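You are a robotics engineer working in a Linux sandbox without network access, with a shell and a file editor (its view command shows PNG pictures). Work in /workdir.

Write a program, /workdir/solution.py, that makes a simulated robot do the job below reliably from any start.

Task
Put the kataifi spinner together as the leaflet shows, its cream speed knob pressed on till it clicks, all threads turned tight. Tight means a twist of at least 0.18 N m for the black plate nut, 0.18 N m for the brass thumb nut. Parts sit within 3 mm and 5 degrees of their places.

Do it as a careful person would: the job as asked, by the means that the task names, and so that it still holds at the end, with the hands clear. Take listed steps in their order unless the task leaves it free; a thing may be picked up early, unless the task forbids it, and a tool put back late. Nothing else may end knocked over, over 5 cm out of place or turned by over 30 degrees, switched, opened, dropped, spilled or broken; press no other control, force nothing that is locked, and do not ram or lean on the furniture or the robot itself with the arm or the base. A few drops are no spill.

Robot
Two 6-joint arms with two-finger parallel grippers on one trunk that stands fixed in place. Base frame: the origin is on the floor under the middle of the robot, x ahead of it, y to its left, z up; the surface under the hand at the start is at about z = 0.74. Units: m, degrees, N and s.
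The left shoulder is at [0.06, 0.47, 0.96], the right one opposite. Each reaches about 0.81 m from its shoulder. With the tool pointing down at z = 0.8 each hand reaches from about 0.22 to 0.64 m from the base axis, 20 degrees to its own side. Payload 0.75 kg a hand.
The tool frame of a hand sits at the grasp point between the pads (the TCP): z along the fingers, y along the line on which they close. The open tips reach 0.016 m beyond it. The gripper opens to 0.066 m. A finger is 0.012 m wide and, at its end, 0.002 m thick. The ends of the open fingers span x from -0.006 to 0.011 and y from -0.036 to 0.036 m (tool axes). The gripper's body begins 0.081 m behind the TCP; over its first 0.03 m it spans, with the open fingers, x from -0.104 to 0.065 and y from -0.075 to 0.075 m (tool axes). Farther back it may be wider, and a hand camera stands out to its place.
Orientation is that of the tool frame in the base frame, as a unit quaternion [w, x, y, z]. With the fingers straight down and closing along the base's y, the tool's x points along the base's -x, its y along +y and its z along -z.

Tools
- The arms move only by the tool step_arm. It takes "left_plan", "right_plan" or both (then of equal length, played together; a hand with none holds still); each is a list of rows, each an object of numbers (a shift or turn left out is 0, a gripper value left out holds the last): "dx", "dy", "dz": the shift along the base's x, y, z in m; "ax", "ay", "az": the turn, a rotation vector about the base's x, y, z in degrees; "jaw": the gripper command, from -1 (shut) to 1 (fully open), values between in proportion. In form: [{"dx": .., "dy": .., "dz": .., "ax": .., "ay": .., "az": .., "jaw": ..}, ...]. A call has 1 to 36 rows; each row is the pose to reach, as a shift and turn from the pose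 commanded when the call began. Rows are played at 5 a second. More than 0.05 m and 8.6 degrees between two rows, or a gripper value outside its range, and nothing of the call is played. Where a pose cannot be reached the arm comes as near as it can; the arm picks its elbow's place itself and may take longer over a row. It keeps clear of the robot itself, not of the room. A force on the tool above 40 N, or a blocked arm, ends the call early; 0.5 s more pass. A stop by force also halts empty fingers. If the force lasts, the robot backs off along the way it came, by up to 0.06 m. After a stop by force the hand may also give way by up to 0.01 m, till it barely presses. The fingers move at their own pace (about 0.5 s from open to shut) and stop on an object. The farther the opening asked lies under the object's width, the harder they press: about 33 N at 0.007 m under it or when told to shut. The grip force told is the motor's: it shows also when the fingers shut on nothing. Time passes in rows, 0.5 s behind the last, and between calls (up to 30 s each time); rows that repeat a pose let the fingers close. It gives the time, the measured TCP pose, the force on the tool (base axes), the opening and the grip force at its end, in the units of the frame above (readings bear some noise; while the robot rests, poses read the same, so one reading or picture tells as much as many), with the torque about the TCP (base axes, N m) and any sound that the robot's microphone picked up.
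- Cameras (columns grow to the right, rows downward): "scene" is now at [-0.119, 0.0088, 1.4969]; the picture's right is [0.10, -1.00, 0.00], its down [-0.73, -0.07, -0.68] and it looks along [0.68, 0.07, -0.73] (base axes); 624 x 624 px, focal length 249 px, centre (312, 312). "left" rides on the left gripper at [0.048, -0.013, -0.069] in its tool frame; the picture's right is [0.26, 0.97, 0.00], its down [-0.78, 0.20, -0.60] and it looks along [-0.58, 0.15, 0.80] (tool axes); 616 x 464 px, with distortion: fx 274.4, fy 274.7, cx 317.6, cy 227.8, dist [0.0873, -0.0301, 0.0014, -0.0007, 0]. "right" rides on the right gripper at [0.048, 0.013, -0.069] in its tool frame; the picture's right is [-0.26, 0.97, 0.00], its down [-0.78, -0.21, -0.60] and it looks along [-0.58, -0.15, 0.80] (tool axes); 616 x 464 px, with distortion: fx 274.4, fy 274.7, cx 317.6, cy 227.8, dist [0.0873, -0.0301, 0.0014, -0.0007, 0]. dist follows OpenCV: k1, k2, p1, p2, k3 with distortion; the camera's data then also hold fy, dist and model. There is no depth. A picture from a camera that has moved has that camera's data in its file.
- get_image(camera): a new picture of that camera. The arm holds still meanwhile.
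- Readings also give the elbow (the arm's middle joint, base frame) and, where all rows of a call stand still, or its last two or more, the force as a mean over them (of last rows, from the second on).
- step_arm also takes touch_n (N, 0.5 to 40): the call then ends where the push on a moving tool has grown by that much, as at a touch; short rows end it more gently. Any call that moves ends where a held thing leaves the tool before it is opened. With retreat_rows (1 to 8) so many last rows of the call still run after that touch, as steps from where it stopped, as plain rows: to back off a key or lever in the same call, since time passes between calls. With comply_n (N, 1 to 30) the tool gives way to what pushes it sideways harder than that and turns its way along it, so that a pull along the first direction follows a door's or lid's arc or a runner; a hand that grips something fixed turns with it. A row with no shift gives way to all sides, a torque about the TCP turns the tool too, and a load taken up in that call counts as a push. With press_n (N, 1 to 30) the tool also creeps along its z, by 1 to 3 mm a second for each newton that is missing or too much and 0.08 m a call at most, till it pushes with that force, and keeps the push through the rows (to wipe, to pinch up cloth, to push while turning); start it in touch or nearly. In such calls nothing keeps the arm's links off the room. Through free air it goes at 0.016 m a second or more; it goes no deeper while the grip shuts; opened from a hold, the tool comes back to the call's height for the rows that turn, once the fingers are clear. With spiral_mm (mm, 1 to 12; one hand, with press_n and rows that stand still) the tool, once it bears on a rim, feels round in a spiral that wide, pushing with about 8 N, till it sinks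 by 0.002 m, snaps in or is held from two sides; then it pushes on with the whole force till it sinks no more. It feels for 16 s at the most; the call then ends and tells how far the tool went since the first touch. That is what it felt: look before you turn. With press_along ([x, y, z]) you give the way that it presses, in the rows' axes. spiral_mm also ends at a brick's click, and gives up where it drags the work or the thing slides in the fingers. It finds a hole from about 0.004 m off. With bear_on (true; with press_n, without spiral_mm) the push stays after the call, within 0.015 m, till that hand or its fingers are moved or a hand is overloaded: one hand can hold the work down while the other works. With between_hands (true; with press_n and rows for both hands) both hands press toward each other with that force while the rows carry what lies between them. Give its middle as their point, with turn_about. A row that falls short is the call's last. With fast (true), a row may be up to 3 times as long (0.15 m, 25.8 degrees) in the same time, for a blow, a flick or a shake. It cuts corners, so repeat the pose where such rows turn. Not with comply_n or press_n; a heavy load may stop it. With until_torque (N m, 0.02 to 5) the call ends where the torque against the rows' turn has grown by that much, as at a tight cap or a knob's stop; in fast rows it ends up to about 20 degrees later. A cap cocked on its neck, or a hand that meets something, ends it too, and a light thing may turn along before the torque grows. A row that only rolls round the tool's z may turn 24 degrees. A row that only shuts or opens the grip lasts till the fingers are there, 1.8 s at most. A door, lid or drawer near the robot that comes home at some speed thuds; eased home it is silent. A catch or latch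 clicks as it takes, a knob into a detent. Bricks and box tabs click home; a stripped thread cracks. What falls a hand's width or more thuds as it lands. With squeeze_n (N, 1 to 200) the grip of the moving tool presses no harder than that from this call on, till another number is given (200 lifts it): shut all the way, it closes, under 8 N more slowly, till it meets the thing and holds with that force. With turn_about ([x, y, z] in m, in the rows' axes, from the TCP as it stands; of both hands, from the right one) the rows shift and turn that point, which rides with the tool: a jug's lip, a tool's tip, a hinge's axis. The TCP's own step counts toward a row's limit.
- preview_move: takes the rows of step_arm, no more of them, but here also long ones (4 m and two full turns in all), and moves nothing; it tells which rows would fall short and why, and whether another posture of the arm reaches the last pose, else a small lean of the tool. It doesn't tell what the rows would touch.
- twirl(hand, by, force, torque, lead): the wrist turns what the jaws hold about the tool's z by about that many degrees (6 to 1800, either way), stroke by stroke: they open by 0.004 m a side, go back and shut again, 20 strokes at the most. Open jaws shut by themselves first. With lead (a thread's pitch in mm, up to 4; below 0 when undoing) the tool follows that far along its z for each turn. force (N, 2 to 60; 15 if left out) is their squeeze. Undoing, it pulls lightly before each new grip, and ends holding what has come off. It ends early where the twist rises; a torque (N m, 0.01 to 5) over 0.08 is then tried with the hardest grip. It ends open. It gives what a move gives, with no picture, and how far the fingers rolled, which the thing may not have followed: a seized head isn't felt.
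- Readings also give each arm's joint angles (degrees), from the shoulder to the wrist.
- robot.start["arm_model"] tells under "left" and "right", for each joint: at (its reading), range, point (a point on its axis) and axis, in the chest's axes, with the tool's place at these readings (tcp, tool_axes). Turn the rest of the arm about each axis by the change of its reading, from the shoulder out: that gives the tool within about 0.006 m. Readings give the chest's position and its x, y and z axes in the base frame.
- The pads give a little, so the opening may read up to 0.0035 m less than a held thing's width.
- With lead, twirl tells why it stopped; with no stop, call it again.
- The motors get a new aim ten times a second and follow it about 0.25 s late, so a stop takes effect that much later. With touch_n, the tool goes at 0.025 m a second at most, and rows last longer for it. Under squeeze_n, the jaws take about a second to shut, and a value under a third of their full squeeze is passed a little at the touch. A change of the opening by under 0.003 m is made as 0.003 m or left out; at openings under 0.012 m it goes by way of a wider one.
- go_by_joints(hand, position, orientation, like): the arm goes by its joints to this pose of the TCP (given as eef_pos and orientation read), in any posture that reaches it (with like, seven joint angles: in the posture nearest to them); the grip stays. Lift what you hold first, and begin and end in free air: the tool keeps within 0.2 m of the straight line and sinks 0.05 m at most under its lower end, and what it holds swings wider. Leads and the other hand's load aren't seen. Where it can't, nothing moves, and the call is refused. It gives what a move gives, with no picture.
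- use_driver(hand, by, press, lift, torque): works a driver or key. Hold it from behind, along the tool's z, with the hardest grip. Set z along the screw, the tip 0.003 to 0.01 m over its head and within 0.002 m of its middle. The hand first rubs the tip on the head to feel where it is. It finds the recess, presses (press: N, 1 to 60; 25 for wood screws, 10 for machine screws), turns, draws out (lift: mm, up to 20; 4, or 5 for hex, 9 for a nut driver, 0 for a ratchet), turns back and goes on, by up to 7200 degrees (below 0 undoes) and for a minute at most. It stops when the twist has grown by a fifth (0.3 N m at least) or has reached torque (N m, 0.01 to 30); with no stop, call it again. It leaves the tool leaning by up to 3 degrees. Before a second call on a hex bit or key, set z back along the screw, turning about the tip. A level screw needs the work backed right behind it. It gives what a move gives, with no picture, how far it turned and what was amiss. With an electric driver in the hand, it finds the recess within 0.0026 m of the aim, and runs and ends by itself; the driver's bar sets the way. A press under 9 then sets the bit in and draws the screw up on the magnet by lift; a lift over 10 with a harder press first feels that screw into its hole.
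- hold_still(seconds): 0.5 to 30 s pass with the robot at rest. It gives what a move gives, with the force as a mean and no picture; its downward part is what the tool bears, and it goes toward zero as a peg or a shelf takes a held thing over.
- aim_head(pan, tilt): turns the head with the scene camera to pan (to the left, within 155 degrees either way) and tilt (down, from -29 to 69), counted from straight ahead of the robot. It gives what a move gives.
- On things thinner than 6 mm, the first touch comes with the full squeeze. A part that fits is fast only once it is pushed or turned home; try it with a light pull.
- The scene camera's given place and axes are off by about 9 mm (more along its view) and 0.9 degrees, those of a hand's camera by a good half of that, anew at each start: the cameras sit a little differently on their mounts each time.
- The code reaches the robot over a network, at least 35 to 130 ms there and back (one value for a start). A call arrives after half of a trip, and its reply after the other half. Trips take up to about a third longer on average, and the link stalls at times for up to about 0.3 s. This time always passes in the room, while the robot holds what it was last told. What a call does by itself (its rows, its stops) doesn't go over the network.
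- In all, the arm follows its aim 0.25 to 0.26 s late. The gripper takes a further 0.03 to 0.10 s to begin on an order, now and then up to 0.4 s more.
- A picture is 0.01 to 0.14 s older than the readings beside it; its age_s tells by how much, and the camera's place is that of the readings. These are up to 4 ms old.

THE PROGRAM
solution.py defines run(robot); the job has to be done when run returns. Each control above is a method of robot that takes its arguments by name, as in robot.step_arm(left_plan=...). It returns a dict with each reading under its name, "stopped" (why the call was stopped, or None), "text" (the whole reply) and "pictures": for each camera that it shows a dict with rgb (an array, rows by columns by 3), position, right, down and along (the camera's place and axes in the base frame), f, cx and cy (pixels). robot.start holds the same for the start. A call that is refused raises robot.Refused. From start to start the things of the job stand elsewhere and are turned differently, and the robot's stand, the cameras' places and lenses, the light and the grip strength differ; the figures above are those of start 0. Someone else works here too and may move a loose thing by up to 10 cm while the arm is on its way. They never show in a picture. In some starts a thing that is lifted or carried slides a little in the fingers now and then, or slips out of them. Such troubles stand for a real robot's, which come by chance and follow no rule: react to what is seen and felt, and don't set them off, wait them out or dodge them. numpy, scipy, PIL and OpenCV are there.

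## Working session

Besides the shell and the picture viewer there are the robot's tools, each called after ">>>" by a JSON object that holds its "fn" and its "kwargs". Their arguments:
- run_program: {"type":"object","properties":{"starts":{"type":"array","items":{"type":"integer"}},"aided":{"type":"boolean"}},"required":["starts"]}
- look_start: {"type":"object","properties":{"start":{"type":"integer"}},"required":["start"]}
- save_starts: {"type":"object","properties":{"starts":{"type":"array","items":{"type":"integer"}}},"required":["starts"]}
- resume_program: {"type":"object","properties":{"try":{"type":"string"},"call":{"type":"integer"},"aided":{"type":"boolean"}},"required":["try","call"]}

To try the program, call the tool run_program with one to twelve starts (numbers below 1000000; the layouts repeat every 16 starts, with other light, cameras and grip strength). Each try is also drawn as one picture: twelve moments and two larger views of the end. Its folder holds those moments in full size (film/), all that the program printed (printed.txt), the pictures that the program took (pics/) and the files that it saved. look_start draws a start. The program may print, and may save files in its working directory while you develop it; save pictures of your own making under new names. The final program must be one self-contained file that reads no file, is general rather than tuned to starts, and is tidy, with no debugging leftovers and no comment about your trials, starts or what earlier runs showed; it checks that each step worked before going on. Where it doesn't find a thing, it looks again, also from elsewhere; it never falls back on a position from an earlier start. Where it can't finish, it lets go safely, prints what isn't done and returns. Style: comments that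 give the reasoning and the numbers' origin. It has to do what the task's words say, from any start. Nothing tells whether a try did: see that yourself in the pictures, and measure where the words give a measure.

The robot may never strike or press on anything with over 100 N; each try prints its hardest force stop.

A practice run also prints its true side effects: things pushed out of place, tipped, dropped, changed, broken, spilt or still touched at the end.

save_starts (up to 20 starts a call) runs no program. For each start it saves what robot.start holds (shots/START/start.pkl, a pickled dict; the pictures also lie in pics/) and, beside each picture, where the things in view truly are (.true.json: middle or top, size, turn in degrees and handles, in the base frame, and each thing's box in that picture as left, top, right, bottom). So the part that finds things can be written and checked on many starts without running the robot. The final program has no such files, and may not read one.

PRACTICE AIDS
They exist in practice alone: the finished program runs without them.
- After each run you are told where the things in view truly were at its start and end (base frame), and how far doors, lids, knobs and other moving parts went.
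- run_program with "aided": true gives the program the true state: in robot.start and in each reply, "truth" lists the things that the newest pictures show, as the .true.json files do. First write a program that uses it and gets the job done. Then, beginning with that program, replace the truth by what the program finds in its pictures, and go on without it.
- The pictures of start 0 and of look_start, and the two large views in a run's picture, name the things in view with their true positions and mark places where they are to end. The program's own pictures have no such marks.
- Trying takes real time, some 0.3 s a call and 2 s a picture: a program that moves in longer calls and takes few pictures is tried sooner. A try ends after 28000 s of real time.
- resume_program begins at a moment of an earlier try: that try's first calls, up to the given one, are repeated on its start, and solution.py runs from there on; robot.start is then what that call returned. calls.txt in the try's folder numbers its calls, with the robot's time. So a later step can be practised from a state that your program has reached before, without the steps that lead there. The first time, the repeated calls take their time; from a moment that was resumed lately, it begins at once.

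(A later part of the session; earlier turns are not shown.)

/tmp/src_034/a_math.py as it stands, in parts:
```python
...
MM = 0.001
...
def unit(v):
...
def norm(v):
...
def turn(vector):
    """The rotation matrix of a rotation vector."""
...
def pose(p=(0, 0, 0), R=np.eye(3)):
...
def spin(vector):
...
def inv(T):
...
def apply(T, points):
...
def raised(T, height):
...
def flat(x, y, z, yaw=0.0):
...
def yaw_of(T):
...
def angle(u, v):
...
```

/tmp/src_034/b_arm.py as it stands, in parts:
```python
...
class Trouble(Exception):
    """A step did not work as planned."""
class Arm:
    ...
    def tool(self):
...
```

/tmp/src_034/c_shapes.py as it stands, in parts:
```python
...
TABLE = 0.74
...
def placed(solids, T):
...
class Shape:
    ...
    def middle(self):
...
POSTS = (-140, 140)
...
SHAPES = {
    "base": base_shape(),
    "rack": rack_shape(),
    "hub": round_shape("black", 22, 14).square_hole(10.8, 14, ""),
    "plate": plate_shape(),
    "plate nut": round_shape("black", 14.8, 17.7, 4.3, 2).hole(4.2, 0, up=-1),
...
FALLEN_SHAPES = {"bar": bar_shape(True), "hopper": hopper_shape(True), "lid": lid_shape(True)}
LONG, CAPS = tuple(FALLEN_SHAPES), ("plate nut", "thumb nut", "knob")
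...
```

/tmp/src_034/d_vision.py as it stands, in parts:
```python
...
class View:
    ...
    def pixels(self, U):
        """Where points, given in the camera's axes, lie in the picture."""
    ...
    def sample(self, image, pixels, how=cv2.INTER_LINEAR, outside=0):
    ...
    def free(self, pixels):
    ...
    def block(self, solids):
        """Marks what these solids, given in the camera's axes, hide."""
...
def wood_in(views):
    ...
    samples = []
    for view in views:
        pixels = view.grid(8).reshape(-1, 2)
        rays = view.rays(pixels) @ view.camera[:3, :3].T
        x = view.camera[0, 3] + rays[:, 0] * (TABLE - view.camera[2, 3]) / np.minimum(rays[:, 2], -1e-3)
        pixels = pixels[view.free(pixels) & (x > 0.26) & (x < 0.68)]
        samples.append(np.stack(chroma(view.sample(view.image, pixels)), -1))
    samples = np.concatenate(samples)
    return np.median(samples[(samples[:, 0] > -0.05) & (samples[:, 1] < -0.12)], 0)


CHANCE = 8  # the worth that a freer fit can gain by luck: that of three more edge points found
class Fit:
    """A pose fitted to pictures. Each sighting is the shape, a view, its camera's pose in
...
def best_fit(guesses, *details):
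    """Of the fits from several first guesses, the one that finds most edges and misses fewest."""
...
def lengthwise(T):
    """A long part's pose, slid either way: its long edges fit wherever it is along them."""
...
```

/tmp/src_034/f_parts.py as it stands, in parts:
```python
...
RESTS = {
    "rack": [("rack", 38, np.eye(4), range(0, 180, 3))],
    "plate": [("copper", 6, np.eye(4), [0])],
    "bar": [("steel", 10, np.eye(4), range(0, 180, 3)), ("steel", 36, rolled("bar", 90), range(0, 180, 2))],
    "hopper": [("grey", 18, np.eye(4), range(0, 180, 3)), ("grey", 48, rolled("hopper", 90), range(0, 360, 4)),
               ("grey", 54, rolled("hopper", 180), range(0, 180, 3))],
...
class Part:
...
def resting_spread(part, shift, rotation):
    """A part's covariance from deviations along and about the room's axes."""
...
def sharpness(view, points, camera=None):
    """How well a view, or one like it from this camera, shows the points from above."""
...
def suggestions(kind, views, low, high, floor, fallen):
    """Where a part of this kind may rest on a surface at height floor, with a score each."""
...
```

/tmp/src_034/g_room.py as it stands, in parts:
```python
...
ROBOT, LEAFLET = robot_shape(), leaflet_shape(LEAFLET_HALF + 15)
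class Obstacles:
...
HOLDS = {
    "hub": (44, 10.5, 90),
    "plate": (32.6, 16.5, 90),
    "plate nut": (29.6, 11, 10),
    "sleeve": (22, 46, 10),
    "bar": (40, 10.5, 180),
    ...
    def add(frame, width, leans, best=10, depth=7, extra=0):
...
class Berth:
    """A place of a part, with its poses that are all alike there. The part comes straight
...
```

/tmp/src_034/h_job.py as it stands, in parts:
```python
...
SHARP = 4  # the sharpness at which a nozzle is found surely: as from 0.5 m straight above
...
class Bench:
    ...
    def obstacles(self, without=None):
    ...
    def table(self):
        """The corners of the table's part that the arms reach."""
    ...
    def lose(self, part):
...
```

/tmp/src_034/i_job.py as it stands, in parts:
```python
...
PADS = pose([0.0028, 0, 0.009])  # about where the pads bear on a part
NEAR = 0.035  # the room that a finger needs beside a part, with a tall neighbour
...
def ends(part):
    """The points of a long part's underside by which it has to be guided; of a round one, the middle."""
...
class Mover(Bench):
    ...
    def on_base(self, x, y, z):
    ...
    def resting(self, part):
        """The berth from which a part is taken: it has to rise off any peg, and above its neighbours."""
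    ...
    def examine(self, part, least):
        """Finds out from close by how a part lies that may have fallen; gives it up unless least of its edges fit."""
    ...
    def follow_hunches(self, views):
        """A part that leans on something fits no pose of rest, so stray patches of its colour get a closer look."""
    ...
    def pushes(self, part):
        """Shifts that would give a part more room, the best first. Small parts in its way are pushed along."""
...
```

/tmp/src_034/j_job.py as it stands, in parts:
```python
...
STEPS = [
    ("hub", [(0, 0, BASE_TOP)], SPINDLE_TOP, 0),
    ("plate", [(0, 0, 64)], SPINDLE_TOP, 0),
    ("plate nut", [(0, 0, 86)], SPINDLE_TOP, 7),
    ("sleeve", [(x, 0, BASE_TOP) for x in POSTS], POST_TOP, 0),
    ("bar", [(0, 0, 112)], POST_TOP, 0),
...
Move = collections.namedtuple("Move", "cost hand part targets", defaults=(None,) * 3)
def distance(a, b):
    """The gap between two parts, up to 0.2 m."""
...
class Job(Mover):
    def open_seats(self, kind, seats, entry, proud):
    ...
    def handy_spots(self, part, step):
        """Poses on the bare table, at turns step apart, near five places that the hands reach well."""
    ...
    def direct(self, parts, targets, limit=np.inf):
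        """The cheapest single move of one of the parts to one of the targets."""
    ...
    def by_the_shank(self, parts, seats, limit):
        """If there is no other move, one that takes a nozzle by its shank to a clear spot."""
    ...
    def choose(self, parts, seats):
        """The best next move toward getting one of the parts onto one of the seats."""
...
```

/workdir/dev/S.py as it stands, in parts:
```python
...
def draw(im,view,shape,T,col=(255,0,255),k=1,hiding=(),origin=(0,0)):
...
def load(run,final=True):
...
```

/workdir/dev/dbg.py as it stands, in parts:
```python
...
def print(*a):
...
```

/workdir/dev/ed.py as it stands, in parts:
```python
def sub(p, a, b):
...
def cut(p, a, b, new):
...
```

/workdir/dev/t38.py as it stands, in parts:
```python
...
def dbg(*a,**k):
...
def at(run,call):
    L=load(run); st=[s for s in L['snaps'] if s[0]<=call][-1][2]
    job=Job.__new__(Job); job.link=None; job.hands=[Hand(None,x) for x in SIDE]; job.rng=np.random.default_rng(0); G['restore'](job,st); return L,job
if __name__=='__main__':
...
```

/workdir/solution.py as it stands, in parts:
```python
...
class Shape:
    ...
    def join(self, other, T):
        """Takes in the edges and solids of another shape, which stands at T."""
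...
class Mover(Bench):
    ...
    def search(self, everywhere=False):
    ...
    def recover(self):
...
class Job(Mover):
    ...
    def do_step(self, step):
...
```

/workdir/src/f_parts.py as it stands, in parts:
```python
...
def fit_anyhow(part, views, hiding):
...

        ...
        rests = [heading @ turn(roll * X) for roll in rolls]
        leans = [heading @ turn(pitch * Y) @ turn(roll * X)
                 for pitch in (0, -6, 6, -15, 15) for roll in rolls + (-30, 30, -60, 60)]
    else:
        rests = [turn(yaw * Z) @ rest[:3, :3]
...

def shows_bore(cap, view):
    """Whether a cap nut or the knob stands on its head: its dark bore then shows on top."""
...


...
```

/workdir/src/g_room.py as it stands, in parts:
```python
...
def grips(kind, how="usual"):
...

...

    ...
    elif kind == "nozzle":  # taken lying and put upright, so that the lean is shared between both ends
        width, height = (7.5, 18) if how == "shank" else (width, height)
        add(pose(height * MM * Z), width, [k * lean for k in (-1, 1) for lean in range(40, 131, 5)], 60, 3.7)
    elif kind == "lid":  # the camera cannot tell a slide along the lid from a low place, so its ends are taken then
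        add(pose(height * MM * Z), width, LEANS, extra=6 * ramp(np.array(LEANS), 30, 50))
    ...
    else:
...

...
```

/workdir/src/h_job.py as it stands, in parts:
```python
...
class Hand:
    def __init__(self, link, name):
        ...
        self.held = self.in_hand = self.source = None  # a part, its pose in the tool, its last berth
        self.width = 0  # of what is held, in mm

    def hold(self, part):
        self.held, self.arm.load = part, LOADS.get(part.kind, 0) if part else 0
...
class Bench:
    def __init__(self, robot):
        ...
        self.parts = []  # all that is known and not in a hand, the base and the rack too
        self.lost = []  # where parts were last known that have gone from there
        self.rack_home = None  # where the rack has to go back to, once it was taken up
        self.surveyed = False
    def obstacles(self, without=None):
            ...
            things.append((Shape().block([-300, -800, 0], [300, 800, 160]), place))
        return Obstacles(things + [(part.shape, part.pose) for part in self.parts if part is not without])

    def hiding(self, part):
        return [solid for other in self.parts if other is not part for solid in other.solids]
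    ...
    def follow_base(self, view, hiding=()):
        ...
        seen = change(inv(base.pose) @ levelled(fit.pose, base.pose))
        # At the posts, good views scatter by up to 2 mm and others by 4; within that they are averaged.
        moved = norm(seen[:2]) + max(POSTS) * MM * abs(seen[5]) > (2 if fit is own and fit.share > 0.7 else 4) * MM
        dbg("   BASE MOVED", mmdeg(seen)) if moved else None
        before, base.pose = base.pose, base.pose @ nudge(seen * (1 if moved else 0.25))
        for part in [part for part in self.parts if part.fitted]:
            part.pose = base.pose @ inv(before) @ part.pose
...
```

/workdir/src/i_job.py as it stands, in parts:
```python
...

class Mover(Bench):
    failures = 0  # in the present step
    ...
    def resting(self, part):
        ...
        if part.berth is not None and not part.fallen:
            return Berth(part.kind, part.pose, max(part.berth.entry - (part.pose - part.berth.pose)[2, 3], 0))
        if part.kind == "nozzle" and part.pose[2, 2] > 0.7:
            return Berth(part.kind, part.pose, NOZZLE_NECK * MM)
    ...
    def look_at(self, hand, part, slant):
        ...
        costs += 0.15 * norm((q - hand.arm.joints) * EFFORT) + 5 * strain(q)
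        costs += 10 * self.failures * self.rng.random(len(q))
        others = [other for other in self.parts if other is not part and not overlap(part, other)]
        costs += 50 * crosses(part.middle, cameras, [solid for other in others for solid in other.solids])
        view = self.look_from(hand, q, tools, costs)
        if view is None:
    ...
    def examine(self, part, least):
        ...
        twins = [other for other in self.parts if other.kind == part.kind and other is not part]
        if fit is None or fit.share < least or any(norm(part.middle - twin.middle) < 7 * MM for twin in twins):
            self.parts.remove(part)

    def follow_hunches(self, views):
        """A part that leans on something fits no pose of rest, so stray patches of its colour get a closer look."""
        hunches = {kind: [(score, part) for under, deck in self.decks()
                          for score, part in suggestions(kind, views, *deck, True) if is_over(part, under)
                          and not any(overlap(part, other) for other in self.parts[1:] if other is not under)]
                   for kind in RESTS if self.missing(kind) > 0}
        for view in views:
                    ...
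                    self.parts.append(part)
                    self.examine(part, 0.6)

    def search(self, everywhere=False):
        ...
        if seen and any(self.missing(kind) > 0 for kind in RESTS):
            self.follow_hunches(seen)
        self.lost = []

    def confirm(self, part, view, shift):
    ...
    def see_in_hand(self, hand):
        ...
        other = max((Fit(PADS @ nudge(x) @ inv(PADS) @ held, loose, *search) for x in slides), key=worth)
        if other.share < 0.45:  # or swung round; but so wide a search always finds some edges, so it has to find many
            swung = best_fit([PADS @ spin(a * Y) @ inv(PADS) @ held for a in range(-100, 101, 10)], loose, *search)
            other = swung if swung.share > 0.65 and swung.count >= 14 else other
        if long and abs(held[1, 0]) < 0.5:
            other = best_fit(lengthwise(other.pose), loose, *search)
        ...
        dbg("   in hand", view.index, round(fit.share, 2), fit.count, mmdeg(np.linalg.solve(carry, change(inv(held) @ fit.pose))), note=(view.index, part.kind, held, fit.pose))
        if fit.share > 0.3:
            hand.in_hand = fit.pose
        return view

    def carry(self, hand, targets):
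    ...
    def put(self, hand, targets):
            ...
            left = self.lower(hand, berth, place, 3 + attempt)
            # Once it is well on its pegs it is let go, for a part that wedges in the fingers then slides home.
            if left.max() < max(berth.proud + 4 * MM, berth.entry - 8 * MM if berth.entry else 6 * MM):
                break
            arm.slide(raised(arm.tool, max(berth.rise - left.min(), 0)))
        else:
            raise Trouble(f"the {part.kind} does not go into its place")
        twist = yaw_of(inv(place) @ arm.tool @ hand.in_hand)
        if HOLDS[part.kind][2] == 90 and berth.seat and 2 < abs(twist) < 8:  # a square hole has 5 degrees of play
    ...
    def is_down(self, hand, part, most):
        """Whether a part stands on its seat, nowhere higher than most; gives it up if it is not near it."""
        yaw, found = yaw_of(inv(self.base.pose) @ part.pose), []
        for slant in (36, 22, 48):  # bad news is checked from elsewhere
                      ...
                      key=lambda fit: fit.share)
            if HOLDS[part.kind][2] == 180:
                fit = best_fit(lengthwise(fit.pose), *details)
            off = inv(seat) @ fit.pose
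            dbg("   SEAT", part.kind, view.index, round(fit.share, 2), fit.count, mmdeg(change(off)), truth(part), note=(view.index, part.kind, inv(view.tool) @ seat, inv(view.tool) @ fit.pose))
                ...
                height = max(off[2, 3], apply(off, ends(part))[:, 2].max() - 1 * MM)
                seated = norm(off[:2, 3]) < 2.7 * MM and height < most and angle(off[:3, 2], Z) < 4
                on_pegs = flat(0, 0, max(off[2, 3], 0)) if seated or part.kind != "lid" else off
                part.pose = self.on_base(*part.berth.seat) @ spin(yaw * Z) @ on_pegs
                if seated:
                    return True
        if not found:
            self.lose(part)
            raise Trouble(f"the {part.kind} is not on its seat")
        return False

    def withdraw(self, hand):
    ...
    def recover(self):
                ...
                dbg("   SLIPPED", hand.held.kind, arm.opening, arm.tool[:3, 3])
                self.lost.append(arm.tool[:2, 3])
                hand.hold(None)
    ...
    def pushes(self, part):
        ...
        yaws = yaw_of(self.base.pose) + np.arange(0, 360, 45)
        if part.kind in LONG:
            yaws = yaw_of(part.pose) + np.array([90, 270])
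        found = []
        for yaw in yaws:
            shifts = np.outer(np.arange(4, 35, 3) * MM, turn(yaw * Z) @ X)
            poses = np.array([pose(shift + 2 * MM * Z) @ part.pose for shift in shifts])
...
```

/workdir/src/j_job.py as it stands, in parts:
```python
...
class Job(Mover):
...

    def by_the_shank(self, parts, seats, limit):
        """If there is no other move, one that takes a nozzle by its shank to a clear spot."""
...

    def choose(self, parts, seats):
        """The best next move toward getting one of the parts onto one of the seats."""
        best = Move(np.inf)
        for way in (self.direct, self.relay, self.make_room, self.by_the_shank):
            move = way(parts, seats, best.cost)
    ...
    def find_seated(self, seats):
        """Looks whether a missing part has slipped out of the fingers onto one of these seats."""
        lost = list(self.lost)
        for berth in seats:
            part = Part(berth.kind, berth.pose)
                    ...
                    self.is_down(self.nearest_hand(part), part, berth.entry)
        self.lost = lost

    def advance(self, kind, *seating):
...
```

```bash
cd /workdir/dev; export OMP_NUM_THREADS=1; cat > /tmp/e1.py <<'E'
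from ed import *
# ---- ghosts and last known places
sub('h_job','''        self.lost = []  # where parts were last known that have gone from there
''','''        self.lost = []  # where parts were last known that have gone from there, until they are looked for
        self.ghosts = []  # those parts as they stood, for they may be there still
        self.last_known = {}  # for each kind, the last of those places
''')
sub('h_job','''for part in self.parts if part is not without])

    def hiding''','''for part in self.parts + self.ghosts if part is not without])

    def hiding''')
sub('h_job','''        self.parts.remove(part)
        self.lost.append(part.middle[:2])
''','''        self.parts.remove(part)
        self.ghosts.append(part)
        self.note_loss(part.kind, part.middle[:2])

    def note_loss(self, kind, place):
        self.lost.append(place)
        self.last_known[kind] = place
''')
sub('i_job',"self.lost.append(arm.tool[:2, 3])","self.note_loss(hand.held.kind, arm.tool[:2, 3])")
sub('i_job',"""            self.follow_hunches(seen)
        self.lost = []
""","""            self.follow_hunches(seen)
        self.lost, self.ghosts = [], []
""")
sub('j_job',"        lost = list(self.lost)\n","        losses = list(self.lost), dict(self.last_known)\n")
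sub('j_job',"        self.lost = lost\n","        self.lost, self.last_known = losses\n")
# ---- base seen past a held part
sub('h_job','''        # At the posts, good views scatter by up to 2 mm and others by 4; within that they are averaged.
        moved = norm(seen[:2]) + max(POSTS) * MM * abs(seen[5]) > (2 if fit is own and fit.share > 0.7 else 4) * MM
''','''        # At the posts, good views scatter by up to 2 mm and others by 4; within that they are averaged.
        # One that is half hidden by a part in the hand as well tells only of a shift twice as large.
        scatter, weight = (2, 0.25) if fit is own and fit.share > 0.7 else (8, 0) if hiding else (4, 0.25)
        moved = norm(seen[:2]) + max(POSTS) * MM * abs(seen[5]) > scatter * MM
''')
sub('h_job',"(1 if moved else 0.25))","(1 if moved else weight))")
sub('h_job',"""        self.width = 0  # of what is held, in mm
""","""        self.width = 0  # of what is held, in mm
        self.in_doubt = False  # whether the last look failed to show how that sits
""")
# ---- in hand
cut('i_job',"        if other.share < 0.45:  # or swung","        if long and abs(held","""        if other.share < 0.55:  # or swung round; but so wide a search always finds some edges, so it has to find many
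            swung = best_fit([PADS @ pose([x * MM, 0, z * MM]) @ spin(a * Y) @ inv(PADS) @ held
                              for a in range(-100, 101, 10) for x in (-6, 0, 6) for z in (0, 4)], loose, *search)
            other = swung if swung.share > 0.55 and swung.count >= 16 and swung.worth > other.worth + CHANCE else other
""")
sub('i_job',"""        if fit.share > 0.3:
            hand.in_hand = fit.pose
        return view
""","""        hand.in_doubt = fit.share <= 0.3
        hand.in_hand = held if hand.in_doubt else fit.pose
        return view
""")
sub('i_job',"""            # Once it is well on its pegs it is let go, for a part that wedges in the fingers then slides home.
            if left.max() < max(berth.proud + 4 * MM, berth.entry - 8 * MM if berth.entry else 6 * MM):
                break
""","""            # Once it is well on its pegs it is let go, for a part that wedges in the fingers then slides home.
            # But the hand also sinks when a part has missed them and is swung round, or is dragged aside.
            most = 6 * MM if not berth.entry or (part.kind in LONG and hand.in_doubt) else berth.entry - 8 * MM
            aside = norm((arm.tool @ hand.in_hand - place)[:2, 3]) * bool(berth.entry)
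            if left.max() < max(berth.proud + 4 * MM, most) and aside < 8 * MM:
                break
""")
# ---- seats
sub('i_job',"""class Mover(Bench):""",'''def cocked(part, seat):
    """The poses in which a long part has gone down on its seat by one end, or one side, only."""
    entry = part.berth.entry
    tilts = np.degrees(entry / (0.9 * np.ptp(part.shape.skin, axis=0)))
    return [raised(seat, entry / 2) @ spin(k * tilt * axis)
            for tilt, axis in zip(tilts, (Y, X)) for k in (-1, 1) if tilt < 10]


class Mover(Bench):''')
sub('i_job',"""            return Berth(part.kind, part.pose, max(part.berth.entry - (part.pose - part.berth.pose)[2, 3], 0))
""","""            height = apply(part.pose, ends(part))[:, 2].min() - part.berth.pose[2, 3]
            return Berth(part.kind, part.pose, max(part.berth.entry - height, 0))
""")
sub('i_job',"""            if HOLDS[part.kind][2] == 180:
                fit = best_fit(lengthwise(fit.pose), *details)
""","""            if part.kind in LONG:
                fit, other = (best_fit(lengthwise(first.pose), *details)
                              for first in (fit, best_fit(cocked(part, seat), *details)))
                fit = other if other.worth > fit.worth + 2 * CHANCE else fit
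""")
sub('i_job',"yaw, found = yaw_of(inv(self.base.pose) @ part.pose), []","yaw, found, seated = yaw_of(inv(self.base.pose) @ part.pose), [], False")
sub('i_job',"""                seated = norm(off[:2, 3]) < 2.7 * MM and height < most and angle(off[:3, 2], Z) < 4
                on_pegs = flat(0, 0, max(off[2, 3], 0)) if seated or part.kind != "lid" else off
                part.pose = self.on_base(*part.berth.seat) @ spin(yaw * Z) @ on_pegs
                if seated:
                    return True
        if not found:
            self.lose(part)
            raise Trouble(f"the {part.kind} is not on its seat")
        return False
""","""                seated = norm(off[:2, 3]) < 2.7 * MM and height < most and angle(off[:3, 2], Z) < 3.5
                on_pegs = off if part.kind in LONG and not seated else flat(0, 0, max(off[2, 3], 0))
                part.pose = self.on_base(*part.berth.seat) @ spin(yaw * Z) @ on_pegs
                if seated and len(found) > (part.kind == "lid"):  # whose tilt does not show from every side
                    break
        if not found:
            self.lose(part)
            raise Trouble(f"the {part.kind} is not on its seat")
        return seated
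""")
sub('i_job',"""        costs += 10 * self.failures * self.rng.random(len(q))
""","""        costs += 10 * self.failures * self.rng.random(len(q))
        if slant:  # such a look is a check, and tells nothing new from where the camera is
            costs += 40 * (norm(cameras - (hand.arm.tool @ hand.eye.mount)[:3, 3]) < 0.05)
""")
# ---- examine, hunches
sub('i_job',"""        if fit is None or fit.share < least or any(norm(part.middle - twin.middle) < 7 * MM for twin in twins):
""","""        if (fit is None or fit.share < least or fit.count < 16
                or any(norm(part.middle - twin.middle) < 7 * MM for twin in twins)):
""")
sub('i_job',"""        for view in views:
            view.block(placed(self.obstacles().solids, inv(view.camera)))
        for kind, found in hunches.items():
            for floor in (0, 0.02, 0.05):
                found += suggestions(kind, views, *self.table(), TABLE + floor, True)
            # The nearer to where it was lost, the likelier: 0.1 m counts as a fifth of a full match.
            found.sort(key=lambda pair: 2 * min((norm(pair[1].middle[:2] - p) for p in self.lost), default=0) - pair[0])
""","""        for kind in set(hunches) & set(LONG) & set(self.last_known):
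            hunches[kind] += propped(kind, views, self.hiding(None), self.last_known[kind])
        known = ROBOT.solids + placed(LEAFLET.solids, self.leaflet) + self.hiding(None)
        for view in views:
            view.block(placed(known, inv(view.camera)))
        for kind, found in hunches.items():
            for floor in (0, 0.02, 0.05):
                found += suggestions(kind, views, *self.table(), TABLE + floor, True)
            # The nearer to where it was lost, the likelier: 0.1 m counts as a fifth of a full match.
            place = self.last_known.get(kind)
            found.sort(key=lambda pair: (0 if place is None else 2 * norm(pair[1].middle[:2] - place)) - pair[0])
""")
sub('i_job',"self.examine(part, 0.6)","self.examine(part, 0.5)")
sub('f_parts',"""        leans = [heading @ turn(pitch * Y) @ turn(roll * X)
                 for pitch in (0, -6, 6, -15, 15) for roll in rolls + (-30, 30, -60, 60)]
""","""        leans = [part.pose[:3, :3]] + [heading @ turn(pitch * Y) @ turn(roll * X)
                                       for pitch in (0, -6, 6, -15, 15) for roll in rolls + (-30, 30, -60, 60)]
""")
sub('f_parts','''def shows_bore(cap, view):''','''def heights_of(solids, points):
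    """How high the solids, or else the table, reach over each point of the plan."""
    heights = np.full(points.shape[:-1], TABLE)
    for N, d in solids:
        up = N[:, 2] > 0.1
        tops = ((d[up] - points @ N[up, :2].T) / N[up, 2]).min(-1)
        inside = (np.dstack([points, tops]) @ N.T - d).max(-1) < 1 * MM
        heights = np.maximum(heights, np.where(inside, tops, TABLE))
    return heights


def line_strength(view):
    """For each pixel, the edges within a few pixels of it, as the cosine and sine of twice their direction."""
    gx, gy = (cv2.Sobel(view.image.astype(np.float32), -1, *order, scale=1 / 8) for order in ((1, 0), (0, 1)))
    doubled = np.dstack([(gx**2 - gy**2).sum(-1), 2 * (gx * gy).sum(-1)])
    return cv2.GaussianBlur(doubled / ((gx**2 + gy**2).sum(-1, keepdims=True) + 40), (0, 0), 3)


def propped(kind, views, solids, place):
    """Where near place a long part may lie across other things, with a score each. Steel mirrors what is
    around it, so this goes by the long edges alone, trying all the poses in which the part could rest."""
    step, shape = 4 * MM, FALLEN_SHAPES[kind]
    plan = place + np.stack(np.meshgrid(*[np.arange(-100, 101) * step] * 2, indexing="ij"), -1)
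    ground = heights_of(solids, plan)
    around = np.c_[plan[70:131:10, 70:131:10].reshape(-1, 2), np.full(49, TABLE + 0.05)]
    views = sorted(views, key=lambda view: -np.minimum(sharpness(view, around), 2 * SHARP).mean())[:5]
    lines = [line_strength(view) for view in views]
    edges = shape.edges[shape.edges[:, 3] ** 2 > 0.99]
    edges = edges[edges[:, 6:9] @ edges[:, 9:12].T.diagonal(axis1=0, axis2=1) if 0 else slice(None, None, 1 + len(edges) // 40), :3]
    offsets = np.stack(np.meshgrid(np.arange(-0.14, 0.141, 0.02), np.arange(-0.14, 0.141, 0.006)), -1).reshape(-1, 2)
    slopes, tried = np.arange(-0.6, 0.61, 0.04), []
    for _, _, rest, yaws in RESTS[kind]:
        skin = apply(rest, shape.skin)
        # It may touch what stands beside it, so only the middle of its underside counts as bearing.
        along = np.linspace(-1, 1, 31) * skin[:, 0].max()
        sole = np.stack(np.meshgrid(along, np.array([-0.7, 0, 0.7]) * skin[:, 1].max()), -1)
        for yaw in range(0, yaws.stop, 3):
            R = turn(yaw * Z)
            i, j = np.moveaxis(((offsets[:, None, None] + sole) @ R[:2, :2].T / step).round().astype(int) + 100, -1, 0)
            # Of the lines that clear all that is under it, it rests on the one that is lowest at its middle.
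            lifts = (ground[i, j].max(1)[:, None] - slopes[:, None] * along).max(-1)
            tilts = np.array([pose(R=R @ turn(-np.degrees(np.arctan(slope)) * Y)) @ rest for slope in slopes])
            poses = tilts[(lifts + 1e-4 * np.abs(slopes)).argmin(1)]
            poses[:, :3, 3] += np.c_[place + offsets @ R[:2, :2].T, lifts.min(1)]
            points, scores = edges @ poses[:, :3, :3].transpose(0, 2, 1) + poses[:, None, :3, 3], 0
            for view, strength in zip(views, lines):
                U = apply(inv(view.camera), points)
                at = view.pixels(U)
                dx, dy = np.moveaxis(unit(view.pixels(U + 1e-3 * poses[:, None, :3, 0] @ view.camera[:3, :3]) - at), -1, 0)
                shown = view.free(at) & (norm(U[..., :2]) < 1.5 * U[..., 2])
                scores += (shown * (view.sample(strength, at) * np.dstack([dy**2 - dx**2, -2 * dx * dy])).sum(-1)).mean(1)
            tried += [(scores[k], poses[k]) for k in np.argsort(-scores)[:4]]
    found = []
    for _, T in sorted(tried, key=lambda pair: -pair[0])[:25]:
        part = Part(kind, T)
        details = resting_spread(part, 5, 5), [(part.shape, view, view.camera, solids) for view in views]
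        fit = Fit(T, *details, (14, 8, 5, 3, 2))
        if fit.share > 0.25:
            fit = best_fit(lengthwise(fit.pose)[::2], *details, (8, 5, 3, 2))
        dbg("      propped", round(_, 2), round(fit.share, 2), fit.count, (apply(T, shape.middle) / MM).round(), round(yaw_of(T)), T[2, :3].round(2))
        if fit.share > 0.4 and fit.count > 60:
            found.append((fit.share, Part(kind, fit.pose)))
    return found


def shows_bore(cap, view):''')
sub('f_parts',"""    edges = shape.edges[shape.edges[:, 3] ** 2 > 0.99]
    edges = edges[edges[:, 6:9] @ edges[:, 9:12].T.diagonal(axis1=0, axis2=1) if 0 else slice(None, None, 1 + len(edges) // 40), :3]
""","""    edges = shape.edges[shape.edges[:, 3] ** 2 > 0.99, :3]
    edges = edges[::1 + len(edges) // 50]
""")
E
python /tmp/e1.py; sed -n 1,60p ../src/d_vision.py | grep -n "def \|self.image" ; cat > t47.py <<'E'
from t38 import *
L,job=at('034_start115',576); V=[L['view'](i) for i in range(84,104)]
t0=time.time(); r=propped('bar',V,job.hiding(None),np.array([.51,-.21])); print(time.time()-t0)
for s,p in r: print(round(s,2),p.middle*1000,yaw_of(p.pose),p.pose[2,:3])
E
python t47.py
```

```text
7:def drawn_mount(hand):
14:def chroma(rgb):
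23:def ramp(x, zero, one):
30:    def __init__(self, picture):
31:        self.image = cv2.GaussianBlur(np.asarray(picture["rgb"], np.float32), (0, 0), 0.6)
37:        self.blocked = np.zeros(self.image.shape[:2], np.uint8)
40:    def pixels(self, U):
51:    def rays(self, pixels):
57:    def grid(self, step):Traceback (most recent call last):
  File "/tmp/e1.py", line 1, in <module>
    from ed import *
ModuleNotFoundError: No module named 'ed'
Traceback (most recent call last):
  File "/workdir/dev/t47.py", line 3, in <module>
    t0=time.time(); r=propped('bar',V,job.hiding(None),np.array([.51,-.21])); print(time.time()-t0)
                      ^^^^^^^
NameError: name 'propped' is not defined
```

```bash
cd /workdir/dev; export OMP_NUM_THREADS=1; PYTHONPATH=. python /tmp/e1.py; sed -n 40,58p ../src/d_vision.py; python t47.py
```

```text
    def pixels(self, U):
        """Where points, given in the camera's axes, lie in the picture."""
        depth = np.maximum(U[..., 2], 1e-4)
        x, y = U[..., 0] / depth, U[..., 1] / depth
        r = np.minimum(x * x + y * y, 2.6)  # the lens's polynomial folds over beyond the corners
        k1, k2, p1, p2 = self.dist[:4]
        scale = 1 + k1 * r + k2 * r * r
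        u = x * scale + 2 * p1 * x * y + p2 * (r + 2 * x * x)
        v = y * scale + p1 * (r + 2 * y * y) + 2 * p2 * x * y
        return np.stack([u, v], -1) * np.diag(self.K)[:2] + self.K[:2, 2]

    def rays(self, pixels):
        """The pixels' directions in the camera's axes, with a depth of one."""
        pixels = np.array(pixels, float).reshape(-1, 1, 2)
        xy = cv2.undistortPointsIter(pixels, self.K, self.dist, None, None, (3, 12, 1e-9))[:, 0]
        return np.c_[xy, np.ones(len(xy))]

    def grid(self, step):
        height, width = self.blocked.shape
      propped 0.81 0.13 38 [ 405. -115.  745.] 93 [0. 0. 1.]
      propped 0.78 0.13 44 [ 410. -111.  772.] 90 [0.16 0.   0.99]
      propped 0.78 0.1 39 [ 410. -151.  770.] 90 [0.16 0.   0.99]
      propped 0.78 0.13 44 [ 410. -131.  770.] 90 [0.16 0.   0.99]
      propped 0.78 0.11 30 [404. -95. 745.] 93 [0. 0. 1.]
      propped 0.77 0.09 26 [403. -75. 745.] 93 [0. 0. 1.]
      propped 0.76 0.13 48 [ 402. -141.  745.] 96 [0. 0. 1.]
      propped 0.75 0.1 35 [ 406. -135.  745.] 93 [0. 0. 1.]
      propped 0.74 0.16 72 [ 408. -139.  778.] 96 [-0.2   0.    0.98]
      propped 0.73 0.16 73 [ 406. -119.  776.] 96 [-0.2   0.    0.98]
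      propped 0.73 0.11 37 [ 404. -161.  745.] 96 [0. 0. 1.]
      propped 0.73 0.1 31 [410. -91. 776.] 90 [0.16 0.   0.99]
      propped 0.72 0.15 67 [ 396. -124.  757.] 87 [-0.08  0.    1.  ]
      propped 0.71 0.19 71 [393. -64. 745.] 87 [0. 0. 1.]
      propped 0.69 0.15 65 [ 395. -144.  757.] 87 [-0.08  0.    1.  ]
      propped 0.69 0.13 45 [399. -64. 745.] 87 [0. 0. 1.]
      propped 0.67 0.21 98 [ 424. -173.  803.] 96 [-0.27  0.96  0.  ]
      propped 0.67 0.17 90 [ 375. -117.  760.] 93 [0. 1. 0.]
      propped 0.66 0.13 47 [395. -57. 745.] 84 [0. 0. 1.]
      propped 0.66 0.19 97 [ 428. -218.  809.] 96 [-0.04  1.    0.  ]
      propped 0.65 0.25 61 [ 417. -115.  760.] 93 [0. 1. 0.]
      propped 0.65 0.21 102 [ 424. -137.  828.] 93 [0.12 0.99 0.  ]
      propped 0.64 0.17 66 [391. -97. 745.] 84 [0. 0. 1.]
      propped 0.64 0.3 69 [416. -95. 760.] 93 [0. 1. 0.]
      propped 0.64 0.13 61 [ 410. -190.  793.] 102 [-0.04  0.    1.  ]
7.386019229888916
```

```bash
cd /workdir/dev; export OMP_NUM_THREADS=1; cat > t48.py <<'E'
from t38 import *
L,job=at('034_start115',576); V=[L['view'](i) for i in range(84,104)]; place=np.array([.51,-.21])
plan = place + np.stack(np.meshgrid(*[np.arange(-100, 101) * .004] * 2, indexing="ij"), -1)
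around = np.c_[plan[70:131:10, 70:131:10].reshape(-1, 2), np.full(49, TABLE + 0.05)]
views = sorted(V, key=lambda view: -np.minimum(sharpness(view, around), 2 * SHARP).mean())[:6]; print([v.index for v in views])
sh=SHAPES['bar']; T=pose([.508,-.228,.808])@spin(-115*Z)@spin(12*Y)@pose(-sh.middle); p=Part('bar',T); hid=job.hiding(None)
f=Fit(T,resting_spread(p,5,5),[(sh,v,v.camera,hid) for v in views],(24,14,8,5,3,2)); print(f.share,f.count,apply(f.pose,sh.middle)*1000)
ims=[]
for v in views:
    s=line_strength(v); m=(np.clip(norm(s)*2,0,1)*255).astype(np.uint8); im=np.dstack([m]*3).copy(); draw(im,v,sh,inv(v.camera)@f.pose); ims.append(cv2.resize(im,None,fx=.62,fy=.62,interpolation=cv2.INTER_AREA))
cv2.imwrite('/workdir/v/a.png',np.vstack([np.hstack(ims[k:k+3]) for k in range(0,len(ims),3)])[...,::-1])
E
python t48.py
```

```text
[85, 86, 92, 84, 87, 93]
0.9289827255278311 484 [ 511.17 -233.8   808.36]
```

View /workdir/v/a.png

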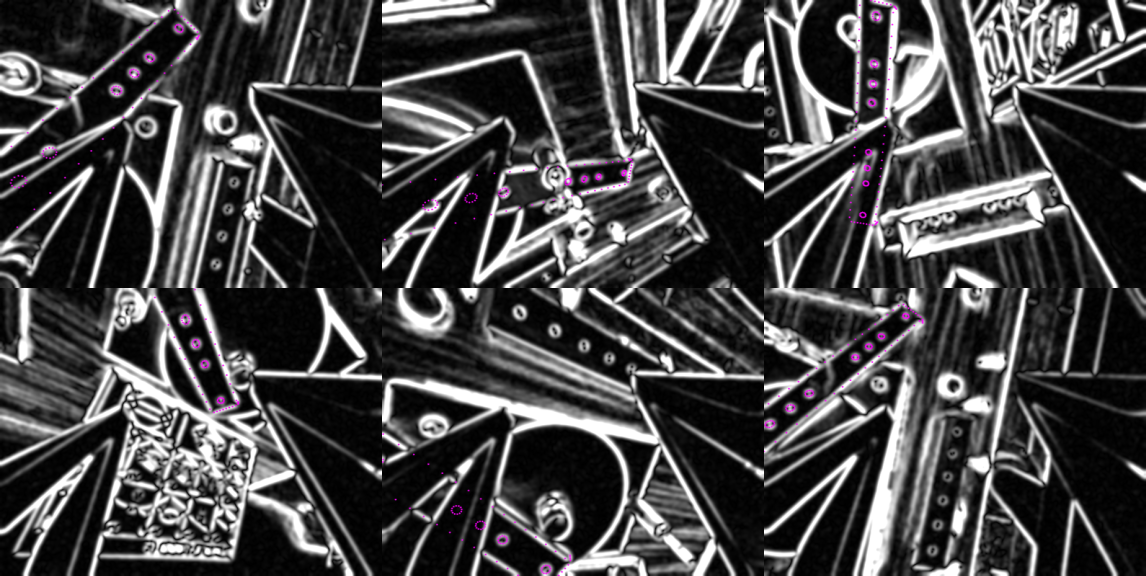

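```bash
cd /workdir/dev; export OMP_NUM_THREADS=1; cat > /tmp/e2.py <<'E'
from ed import *
cut('f_parts','def line_strength(view):','def shows_bore','''def line_strength(view):
    """For each pixel, the sharp edges near it, as the cosine and sine of twice their direction."""
    gx, gy = (cv2.Sobel(view.image, -1, *order, scale=1 / 8) for order in ((1, 0), (0, 1)))
    doubled = np.dstack([(gx**2 - gy**2).sum(-1), 2 * (gx * gy).sum(-1)])
    doubled /= (gx**2 + gy**2).sum(-1, keepdims=True) + 40  # steps of 4 grey levels and more count alike
    # Shadows and the wood's grain are broad, and so cancel.
    return cv2.GaussianBlur(doubled, (0, 0), 3) - cv2.GaussianBlur(doubled, (0, 0), 9)


def line_scores(view, strength, poses, points):
    """For each pose, how well a view shows edges along its x at the points that it carries."""
    poses = inv(view.camera) @ poses
    U = points @ poses[:, :3, :3].transpose(0, 2, 1) + poses[:, None, :3, 3]
    at = view.pixels(U)
    dx, dy = np.moveaxis(unit(view.pixels(U + MM * poses[:, None, :3, 0]) - at), -1, 0)
    shown = view.free(at) & (norm(U[..., :2]) < 1.5 * U[..., 2])
    return (shown * (view.sample(strength, at) * np.dstack([dy**2 - dx**2, -2 * dx * dy])).sum(-1)).mean(1)


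def propped(kind, views, solids, place):
    """Where near place a long part may lie across other things, with a score each. Steel mirrors what is
    around it, so this goes by the long edges alone, and tries all the poses in which the part could rest."""
    step, shape = 4 * MM, FALLEN_SHAPES[kind]
    plan = place + np.stack(np.meshgrid(*[np.arange(-100, 101) * step] * 2, indexing="ij"), -1)
    ground = heights_of(solids, plan)
    around = np.c_[plan[70:131:10, 70:131:10].reshape(-1, 2), np.full(49, TABLE + 0.05)]
    views = sorted(views, key=lambda view: -np.minimum(sharpness(view, around), 8).mean())[:5]
    strengths = [line_strength(view) for view in views]
    edges = shape.edges[shape.edges[:, 3] ** 2 > 0.99, :3]
    edges = edges[::1 + len(edges) // 50]
    offsets = np.stack(np.meshgrid(np.arange(-0.14, 0.141, 0.02), np.arange(-0.14, 0.141, 0.005)), -1).reshape(-1, 2)
    slopes, tried = np.arange(-0.6, 0.61, 0.04), []
    for _, _, rest, yaws in RESTS[kind]:
        length, width, _ = apply(rest, shape.skin).max(0)
        along = np.linspace(-length, length, 31)
        # It may touch what stands beside it, so only the middle of its underside counts as bearing.
        sole = np.stack(np.meshgrid(along, [-0.7 * width, 0, 0.7 * width]), -1)
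        tilts = np.array([spin(-np.degrees(np.arctan(slope)) * Y) @ rest for slope in slopes])
        for heading in (spin(yaw * Z) for yaw in range(0, yaws.stop, 3)):
            cells = ((offsets[:, None, None] + sole) @ heading[:2, :2].T / step).round().astype(int) + 100
            # Of the lines that clear all that is under it, it rests on the one that is lowest at its middle.
            lifts = (ground[cells[..., 0], cells[..., 1]].max(1)[:, None] - slopes[:, None] * along).max(-1)
            poses = heading @ tilts[lifts.argmin(1)]
            poses[:, :3, 3] += np.c_[place + offsets @ heading[:2, :2].T, lifts.min(1)]
            scores = sum(line_scores(view, strength, poses, edges) for view, strength in zip(views, strengths))
            tried += [(scores[k], poses[k]) for k in np.argsort(-scores)[:2]]
    found = []
    for score, T in sorted(tried, key=lambda pair: -pair[0])[:30]:
        part = Part(kind, T)
        details = resting_spread(part, 5, 5), [(part.shape, view, view.camera, solids) for view in views]
        fit = Fit(T, *details, (14, 8, 5, 3, 2))
        if fit.share > 0.25:
            fit = best_fit(lengthwise(fit.pose)[::2], *details, (8, 5, 3, 2))
        dbg("      propped", round(score, 2), round(fit.share, 2), fit.count, (apply(T, shape.middle) / MM).round(), round(yaw_of(T)), T[2, :3].round(2)) if fit.share > 0.3 else None
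        if fit.share > 0.45 and fit.count > 60:
            found.append((fit.share, Part(kind, fit.pose)))
    return found


''')
E
PYTHONPATH=. python /tmp/e2.py; sed -i 's/ if fit.share > 0.3 else None$/ if fit.share > 0.0 else None/' ../src/f_parts.py; python t47.py
```

```text
      propped 0.19 0.93 359 [ 500. -251.  804.] 63 [0.27 0.   0.96]
      propped 0.19 0.93 359 [ 509. -234.  809.] 63 [0.3  0.   0.95]
      propped 0.18 0.13 55 [ 531. -290.  779.] 0 [-0.2   0.    0.98]
      propped 0.17 0.23 110 [370. -90. 760.] 90 [0. 1. 0.]
      propped 0.16 0.15 70 [ 415. -215.  790.] 93 [0.08 0.   1.  ]
      propped 0.16 0.15 57 [ 571. -290.  775.] 0 [-0.16  0.    0.99]
      propped 0.16 0.43 158 [ 486. -288.  792.] 66 [0.27 0.   0.96]
      propped 0.15 0.42 156 [ 478. -307.  788.] 66 [0.27 0.   0.96]
      propped 0.15 0.11 44 [409. -94. 774.] 93 [-0.16  0.    0.99]
      propped 0.15 0.19 81 [ 415. -171.  804.] 90 [0.27 0.   0.96]
      propped 0.14 0.12 55 [ 408. -246.  786.] 87 [0.23 0.   0.97]
      propped 0.14 0.17 51 [ 410. -190.  745.] 90 [0. 0. 1.]
      propped 0.14 0.93 359 [ 508. -233.  810.] 60 [0.27 0.   0.96]
      propped 0.14 0.16 72 [ 423. -251.  833.] 174 [-0.49  0.    0.87]
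      propped 0.14 0.13 63 [ 413. -246.  788.] 87 [0.27 0.   0.96]
      propped 0.14 0.08 33 [ 554. -293.  745.] 3 [0. 0. 1.]
      propped 0.14 0.17 73 [ 420. -260.  794.] 96 [0.04 0.   1.  ]
      propped 0.14 0.93 358 [ 498. -251.  804.] 60 [0.27 0.   0.96]
      propped 0.13 0.18 73 [ 406. -245.  807.] 177 [-0.37  0.    0.93]
      propped 0.13 0.13 48 [ 402. -141.  745.] 96 [0. 0. 1.]
      propped 0.13 0.16 65 [ 420. -256.  811.] 171 [-0.37  0.    0.93]
      propped 0.13 0.31 146 [370. -70. 760.] 90 [0. 1. 0.]
      propped 0.13 0.14 51 [ 597. -286.  783.] 6 [0.23 0.   0.97]
      propped 0.13 0.18 84 [ 443. -253.  845.] 174 [-0.49  0.    0.87]
      propped 0.12 0.15 64 [ 426. -246.  815.] 177 [-0.37  0.    0.93]
      propped 0.12 0.13 59 [ 507. -245.  847.] 144 [-0.43  0.    0.9 ]
      propped 0.12 0.18 79 [ 440. -260.  819.] 171 [-0.37  0.    0.93]
      propped 0.12 0.16 48 [ 554. -278.  760.] 3 [0. 1. 0.]
      propped 0.12 0.18 73 [ 416. -262.  790.] 168 [-0.23  0.    0.97]
      propped 0.11 0.18 66 [ 642. -103.  825.] 69 [-0.37  0.93  0.  ]
13.104706525802612
0.93 [ 511.27 -233.81  808.54] 64.11381621851424 [0.26 0.07 0.96]
0.93 [ 511.27 -233.81  808.54] 64.11312347644343 [0.26 0.07 0.96]
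0.93 [ 511.27 -233.81  808.54] 64.11401279825444 [0.26 0.07 0.96]
0.93 [ 511.27 -233.81  808.54] 64.11543021131408 [0.26 0.07 0.96]
```

```bash
cd /workdir/dev; export OMP_NUM_THREADS=1; sed -i 's/ if fit.share > 0.0 else None$/ if fit.share > 0.4 else None/' ../src/f_parts.py; cat > /tmp/e3.py <<'E'
from ed import *
sub('g_room','''        width, height = (7.5, 18) if how == "shank" else (width, height)
''','''        width, height = (7.5, 18) if how == "awkward" else (width, height)  # by its head, or its shank
''')
sub('g_room','''    elif kind == "lid":  # the camera''','''    elif how == "awkward":  # a long part off its middle, but not so far that its weight turns it between the pads
        for x in (-40, -30, -20, 20, 30, 40):
            add(pose(np.array([x, 0, 9 if kind == "lid" else height]) * MM), 52 if kind == "lid" else width,
                LEANS, extra=(x / 20) ** 2)
    elif kind == "lid":  # the camera''')
cut('j_job','    def by_the_shank(self','    def choose(','''    def awkwardly(self, parts, seats, limit):
        """If there is no other move, one that takes a nozzle or a long part to a clear spot by a poorer grip."""
        for part in parts if limit == np.inf and parts[0].kind in ("nozzle", *LONG) else ():
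            if not part.fallen and any(distance(part, other) < NEAR for other in self.parts if other is not part):
                spots = self.handy_spots(part, 15 if part.kind in LONG else 45)
                move = self.direct([part], [Berth(part.kind, T, how="awkward") for T in spots])
                if move.part:
                    return move
        return Move(limit)

''')
sub('j_job','self.make_room, self.by_the_shank)','self.make_room, self.awkwardly)')
E
PYTHONPATH=. python /tmp/e3.py; cat > t49.py <<'E'
from t38 import *
L,job=at('034_start115',576); sh=SHAPES['bar']
T=pose([.51127,-.23381,.80854])@spin(64.11*Z)@spin(-15*Y)@spin(4.2*X)@pose(-sh.middle); print(T[2,:3]); p=Part('bar',T); job.parts.append(p); job.ghosts=[]
print([(q.kind,round(distance(p,q)*1000)) for q in job.parts if q is not p and distance(p,q)<.05])
seats=job.open_seats(*STEPS[4]); t0=time.time(); m=job.choose([p],seats); print(time.time()-t0,m.cost)
if m.part:
    pl=job.plan(m.hand,m.part,job.resting(m.part),m.targets); print(m.hand.name,m.part.kind,pl.cost,pl.grip[:3,3]*1000,angle((pl.place@pl.grip)[:3,2],-Z),pl.opening)
print(job.pushes(p))
E
python t49.py
```

```text
[0.26 0.07 0.96]
[('base', 1), ('hopper', 8), ('hub', 24), ('plate', -2), ('plate nut', 0), ('sleeve', 0)]Traceback (most recent call last):
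  File "/workdir/dev/t49.py", line 5, in <module>
    seats=job.open_seats(*STEPS[4]); t0=time.time(); m=job.choose([p],seats); print(time.time()-t0,m.cost)
                                                       ~~~~~~~~~~^^^^^^^^^^^
  File "/workdir/src/j_job.py", line 181, in choose
    move = way(parts, seats, best.cost)
  File "/workdir/src/j_job.py", line 162, in make_room
    move = self.put_aside(other, near)
  File "/workdir/src/j_job.py", line 136, in put_aside
    spots = self.clear_spots(other, yaws, margin)
  File "/workdir/src/h_job.py", line 333, in clear_spots
    if self.rack_home is not None:
       ^^^^^^^^^^^^^^
AttributeError: 'Job' object has no attribute 'rack_home'
```

```bash
cd /workdir/dev; export OMP_NUM_THREADS=1; sed -i 's/job.rng=np.random.default_rng(0); G/job.rng=np.random.default_rng(0); job.rack_home=None; job.ghosts=[]; job.last_known={}; G/' t38.py; sed -i 's/seats=job.open_seats/job.failures=1; seats=job.open_seats/' t49.py; python t49.py
```

```text
[0.26 0.07 0.96]
[('base', 1), ('hopper', 8), ('hub', 24), ('plate', -2), ('plate nut', 0), ('sleeve', 0)]
choose bar 105 ('right', 'hopper', 'aside')
8.715693712234497 105
right hopper 0.18934687161813757 [-0.38  0.   54.42] 15.000000000000485 0.066
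[]
```

```bash
cd /workdir/dev; export OMP_NUM_THREADS=1; cat >> t49.py <<'E'
t0=time.time(); m=job.awkwardly([p],seats,np.inf); print(time.time()-t0,m.cost)
if m.part:
    pl=job.plan(m.hand,m.part,job.resting(m.part),m.targets); print(m.hand.name,m.part.kind,pl.cost,pl.grip[:3,3]*1000,angle((pl.place@pl.grip)[:3,2],-Z),pl.opening)
job.parts=[q for q in job.parts if q.kind!='hopper']; m=job.choose([p],seats)
E
python t49.py
```

```text
[0.26 0.07 0.96]
[('base', 1), ('hopper', 8), ('hub', 24), ('plate', -2), ('plate nut', 0), ('sleeve', 0)]
choose bar 105 ('right', 'hopper', 'aside')
8.597275495529175 105
right hopper 0.18934687161813757 [-0.38  0.   54.42] 15.000000000000485 0.066
[]
2.2686922550201416 inf
choose bar 2.4 ('right', 'bar', 'aside')
```

```bash
cd /workdir/dev; export OMP_NUM_THREADS=1; (timeout 500 python dry.py 2 > /tmp/d2 2>&1 & timeout 500 python dry.py 7 > /tmp/d7 2>&1; wait); tail -4 /tmp/d2 /tmp/d7 | cut -c1-200; cd ..; python dev/final.py /tmp/x.py
```

```text
UNDEFINED self top
unused globals {'run'}
unused in propped {'score'}
unused in awkwardly {'seats'}
unread attrs set()
2847 lines; >120: 0 max 120
tail: option used in invalid context -- 4
```

```bash
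cd /workdir/dev; cat > multi.py <<'E'
"""usage: multi.py RUN:CALL:STEP[:r] ...: one solution.py that resumes any of these snapshots (picked by the clock) and does that step"""
import sys,pickle,zlib,base64,glob
table={}
for a in sys.argv[1:]:
    run,call,step,*rec=a.split(':'); L=pickle.load(open(f'/workdir/runs/{run}/log.pkl','rb'))
    c,label,s=[x for x in L['snaps'] if x[0]==int(call)][0]; clock=[x[2]['clock'] for x in L['calls'][:c-L['call0']] if 'clock' in x[2]][-1]
    table[clock]=(c,int(step),bool(rec),base64.b64encode(zlib.compress(pickle.dumps(s)))); print(run,c,label,clock)
src=''.join(open(f).read() for f in sorted(glob.glob('/workdir/src/[a-z]_*.py')))+open('/workdir/dev/dbg.py').read()
src+=f'''
TABLE_={table!r}
def dev_run(robot):
    global CALL0, SNAP
    CALL0, step, rec, SNAP = TABLE_[min(TABLE_, key=lambda t: abs(t - robot.start["clock"]))]
    job = Job(robot); job.search()
    if rec: job.recover()
    try: job.do_step(STEPS[step]); print('Done: step', step)
    except Trouble as e: print('Not done', e)
    job.stand_down()
'''
open('/workdir/solution.py','w').write(src)
E
python multi.py 034_start115:487:4:r 034_start124:579:4 034_start117:615:5 034_start143:1366:8
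```

```text
034_start115 487 trouble 876.9
034_start124 579 after bar 1032.2
034_start117 615 after nozzle 1036.0
034_start143 1366 after lid 2342.6
```

```bash
cd /workdir/dev; cat /tmp/d2 | tail -n 12 | cut -c1-200; cat dry.py | head -30
```

```text
2 5 b.py", line 106, in direct
    cost = self.plan(hand, part, self.resting(part), targets, best.cost).cost
           ~~~~~~~~~^^^^^^^^^^^^^^^^^^^^^^^^^^^^^^^^^^^^^^^^^^^^^^^^^^^^
  File "/workdir/dev/dry.py", line 55, in plan
    p=_plan(s,*a); s.link.width=p.width or s.link.width; return p
  File "/workdir/src/i_job.py", line 56, in plan
    around = self.obstacles(without=part)
  File "/workdir/src/h_job.py", line 55, in obstacles
    return Obstacles(things + [(part.shape, part.pose) for part in self.parts + self.ghosts if part is not without])
                                                                                ^^^^^^^^^^^
AttributeError: 'Job' object has no attribute 'ghosts'
 sim 0 cpu 0
"""kinematic dry run of the whole job on the surveyed layouts: dry.py [-v] index..."""
import S as _S, traceback
from S import *
import t3
G=vars(_S); VERB='-v' in sys.argv; OUT=[]
def dbg(*a,**k):
    if a and VERB and not str(a[0]).startswith('  '): print(*a)
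    if a and a[0] in('TROUBLE',): OUT.append(f'<{str(a[1])[:60]} {a[2][-100:]}>')
    if a and a[0]=='pick': OUT.append(a[1][:2]+a[2][0].upper())
    if a and a[0]=='press_home': OUT.append(f'press:{a[1]}{a[2]}/{a[4]}')
    if a and a[0] in('shove','tighten'): OUT.append(f'{a[0]}:{a[2][0].upper()}{a[3]:g}')
G['dbg']=dbg; G['truth']=lambda p:''
class F:
    def __init__(s,guess,*a): s.pose,s.share,s.count,s.total=guess,.9,50,55
G["shows_bore"]=lambda p,v:p.fallen; F.worth=0; G["Fit"]=F; G['best_fit']=lambda g,*a:F(g[len(g)//2]); G['fit_part']=lambda part,*a,**k:F(part.pose); G['square_turn']=lambda p,v:yaw_of(p.pose)
Arm.aim_for=lambda s,q,way:q
class V: index=0
def look(s,picture=None):
    v=V(); v.tool=s.arm.tool; v.camera=v.tool@s.mount; return v
Eye.look=look
class L:
    def __init__(s): s.q={h:PARKED*(MIRROR if h=='right' else 1)*1. for h in SIDE}; s.o={h:.066 for h in SIDE}; s.g={h:0 for h in SIDE}; s.t=0; s.strokes=0; s.upd(); s.job=None
    def upd(s):
        r={}
        for h in SIDE:
            T=forward(h,s.q[h]); g=SIDE[h]; r[h+'_eef_pos']=T[:3,3]; r[h+'_orientation']=np.roll(Rotation.from_matrix(T[:3,:3]).as_quat(),1)
            r[h+'_joint angles']=np.insert(s.q[h]*[-g,1,1,-g,1,-g],2,0); r[h+'_opening']=s.o[h]; r[h+'_grip_force']=s.g[h]; r[h+'_force']=r[h+'_torque']=[0,0,0]
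        s.readings=r
    def goto(s,h,T):
        q=inverse(h,T); assert not np.isnan(q).any(),'unreachable'; s.q[h]=q
```

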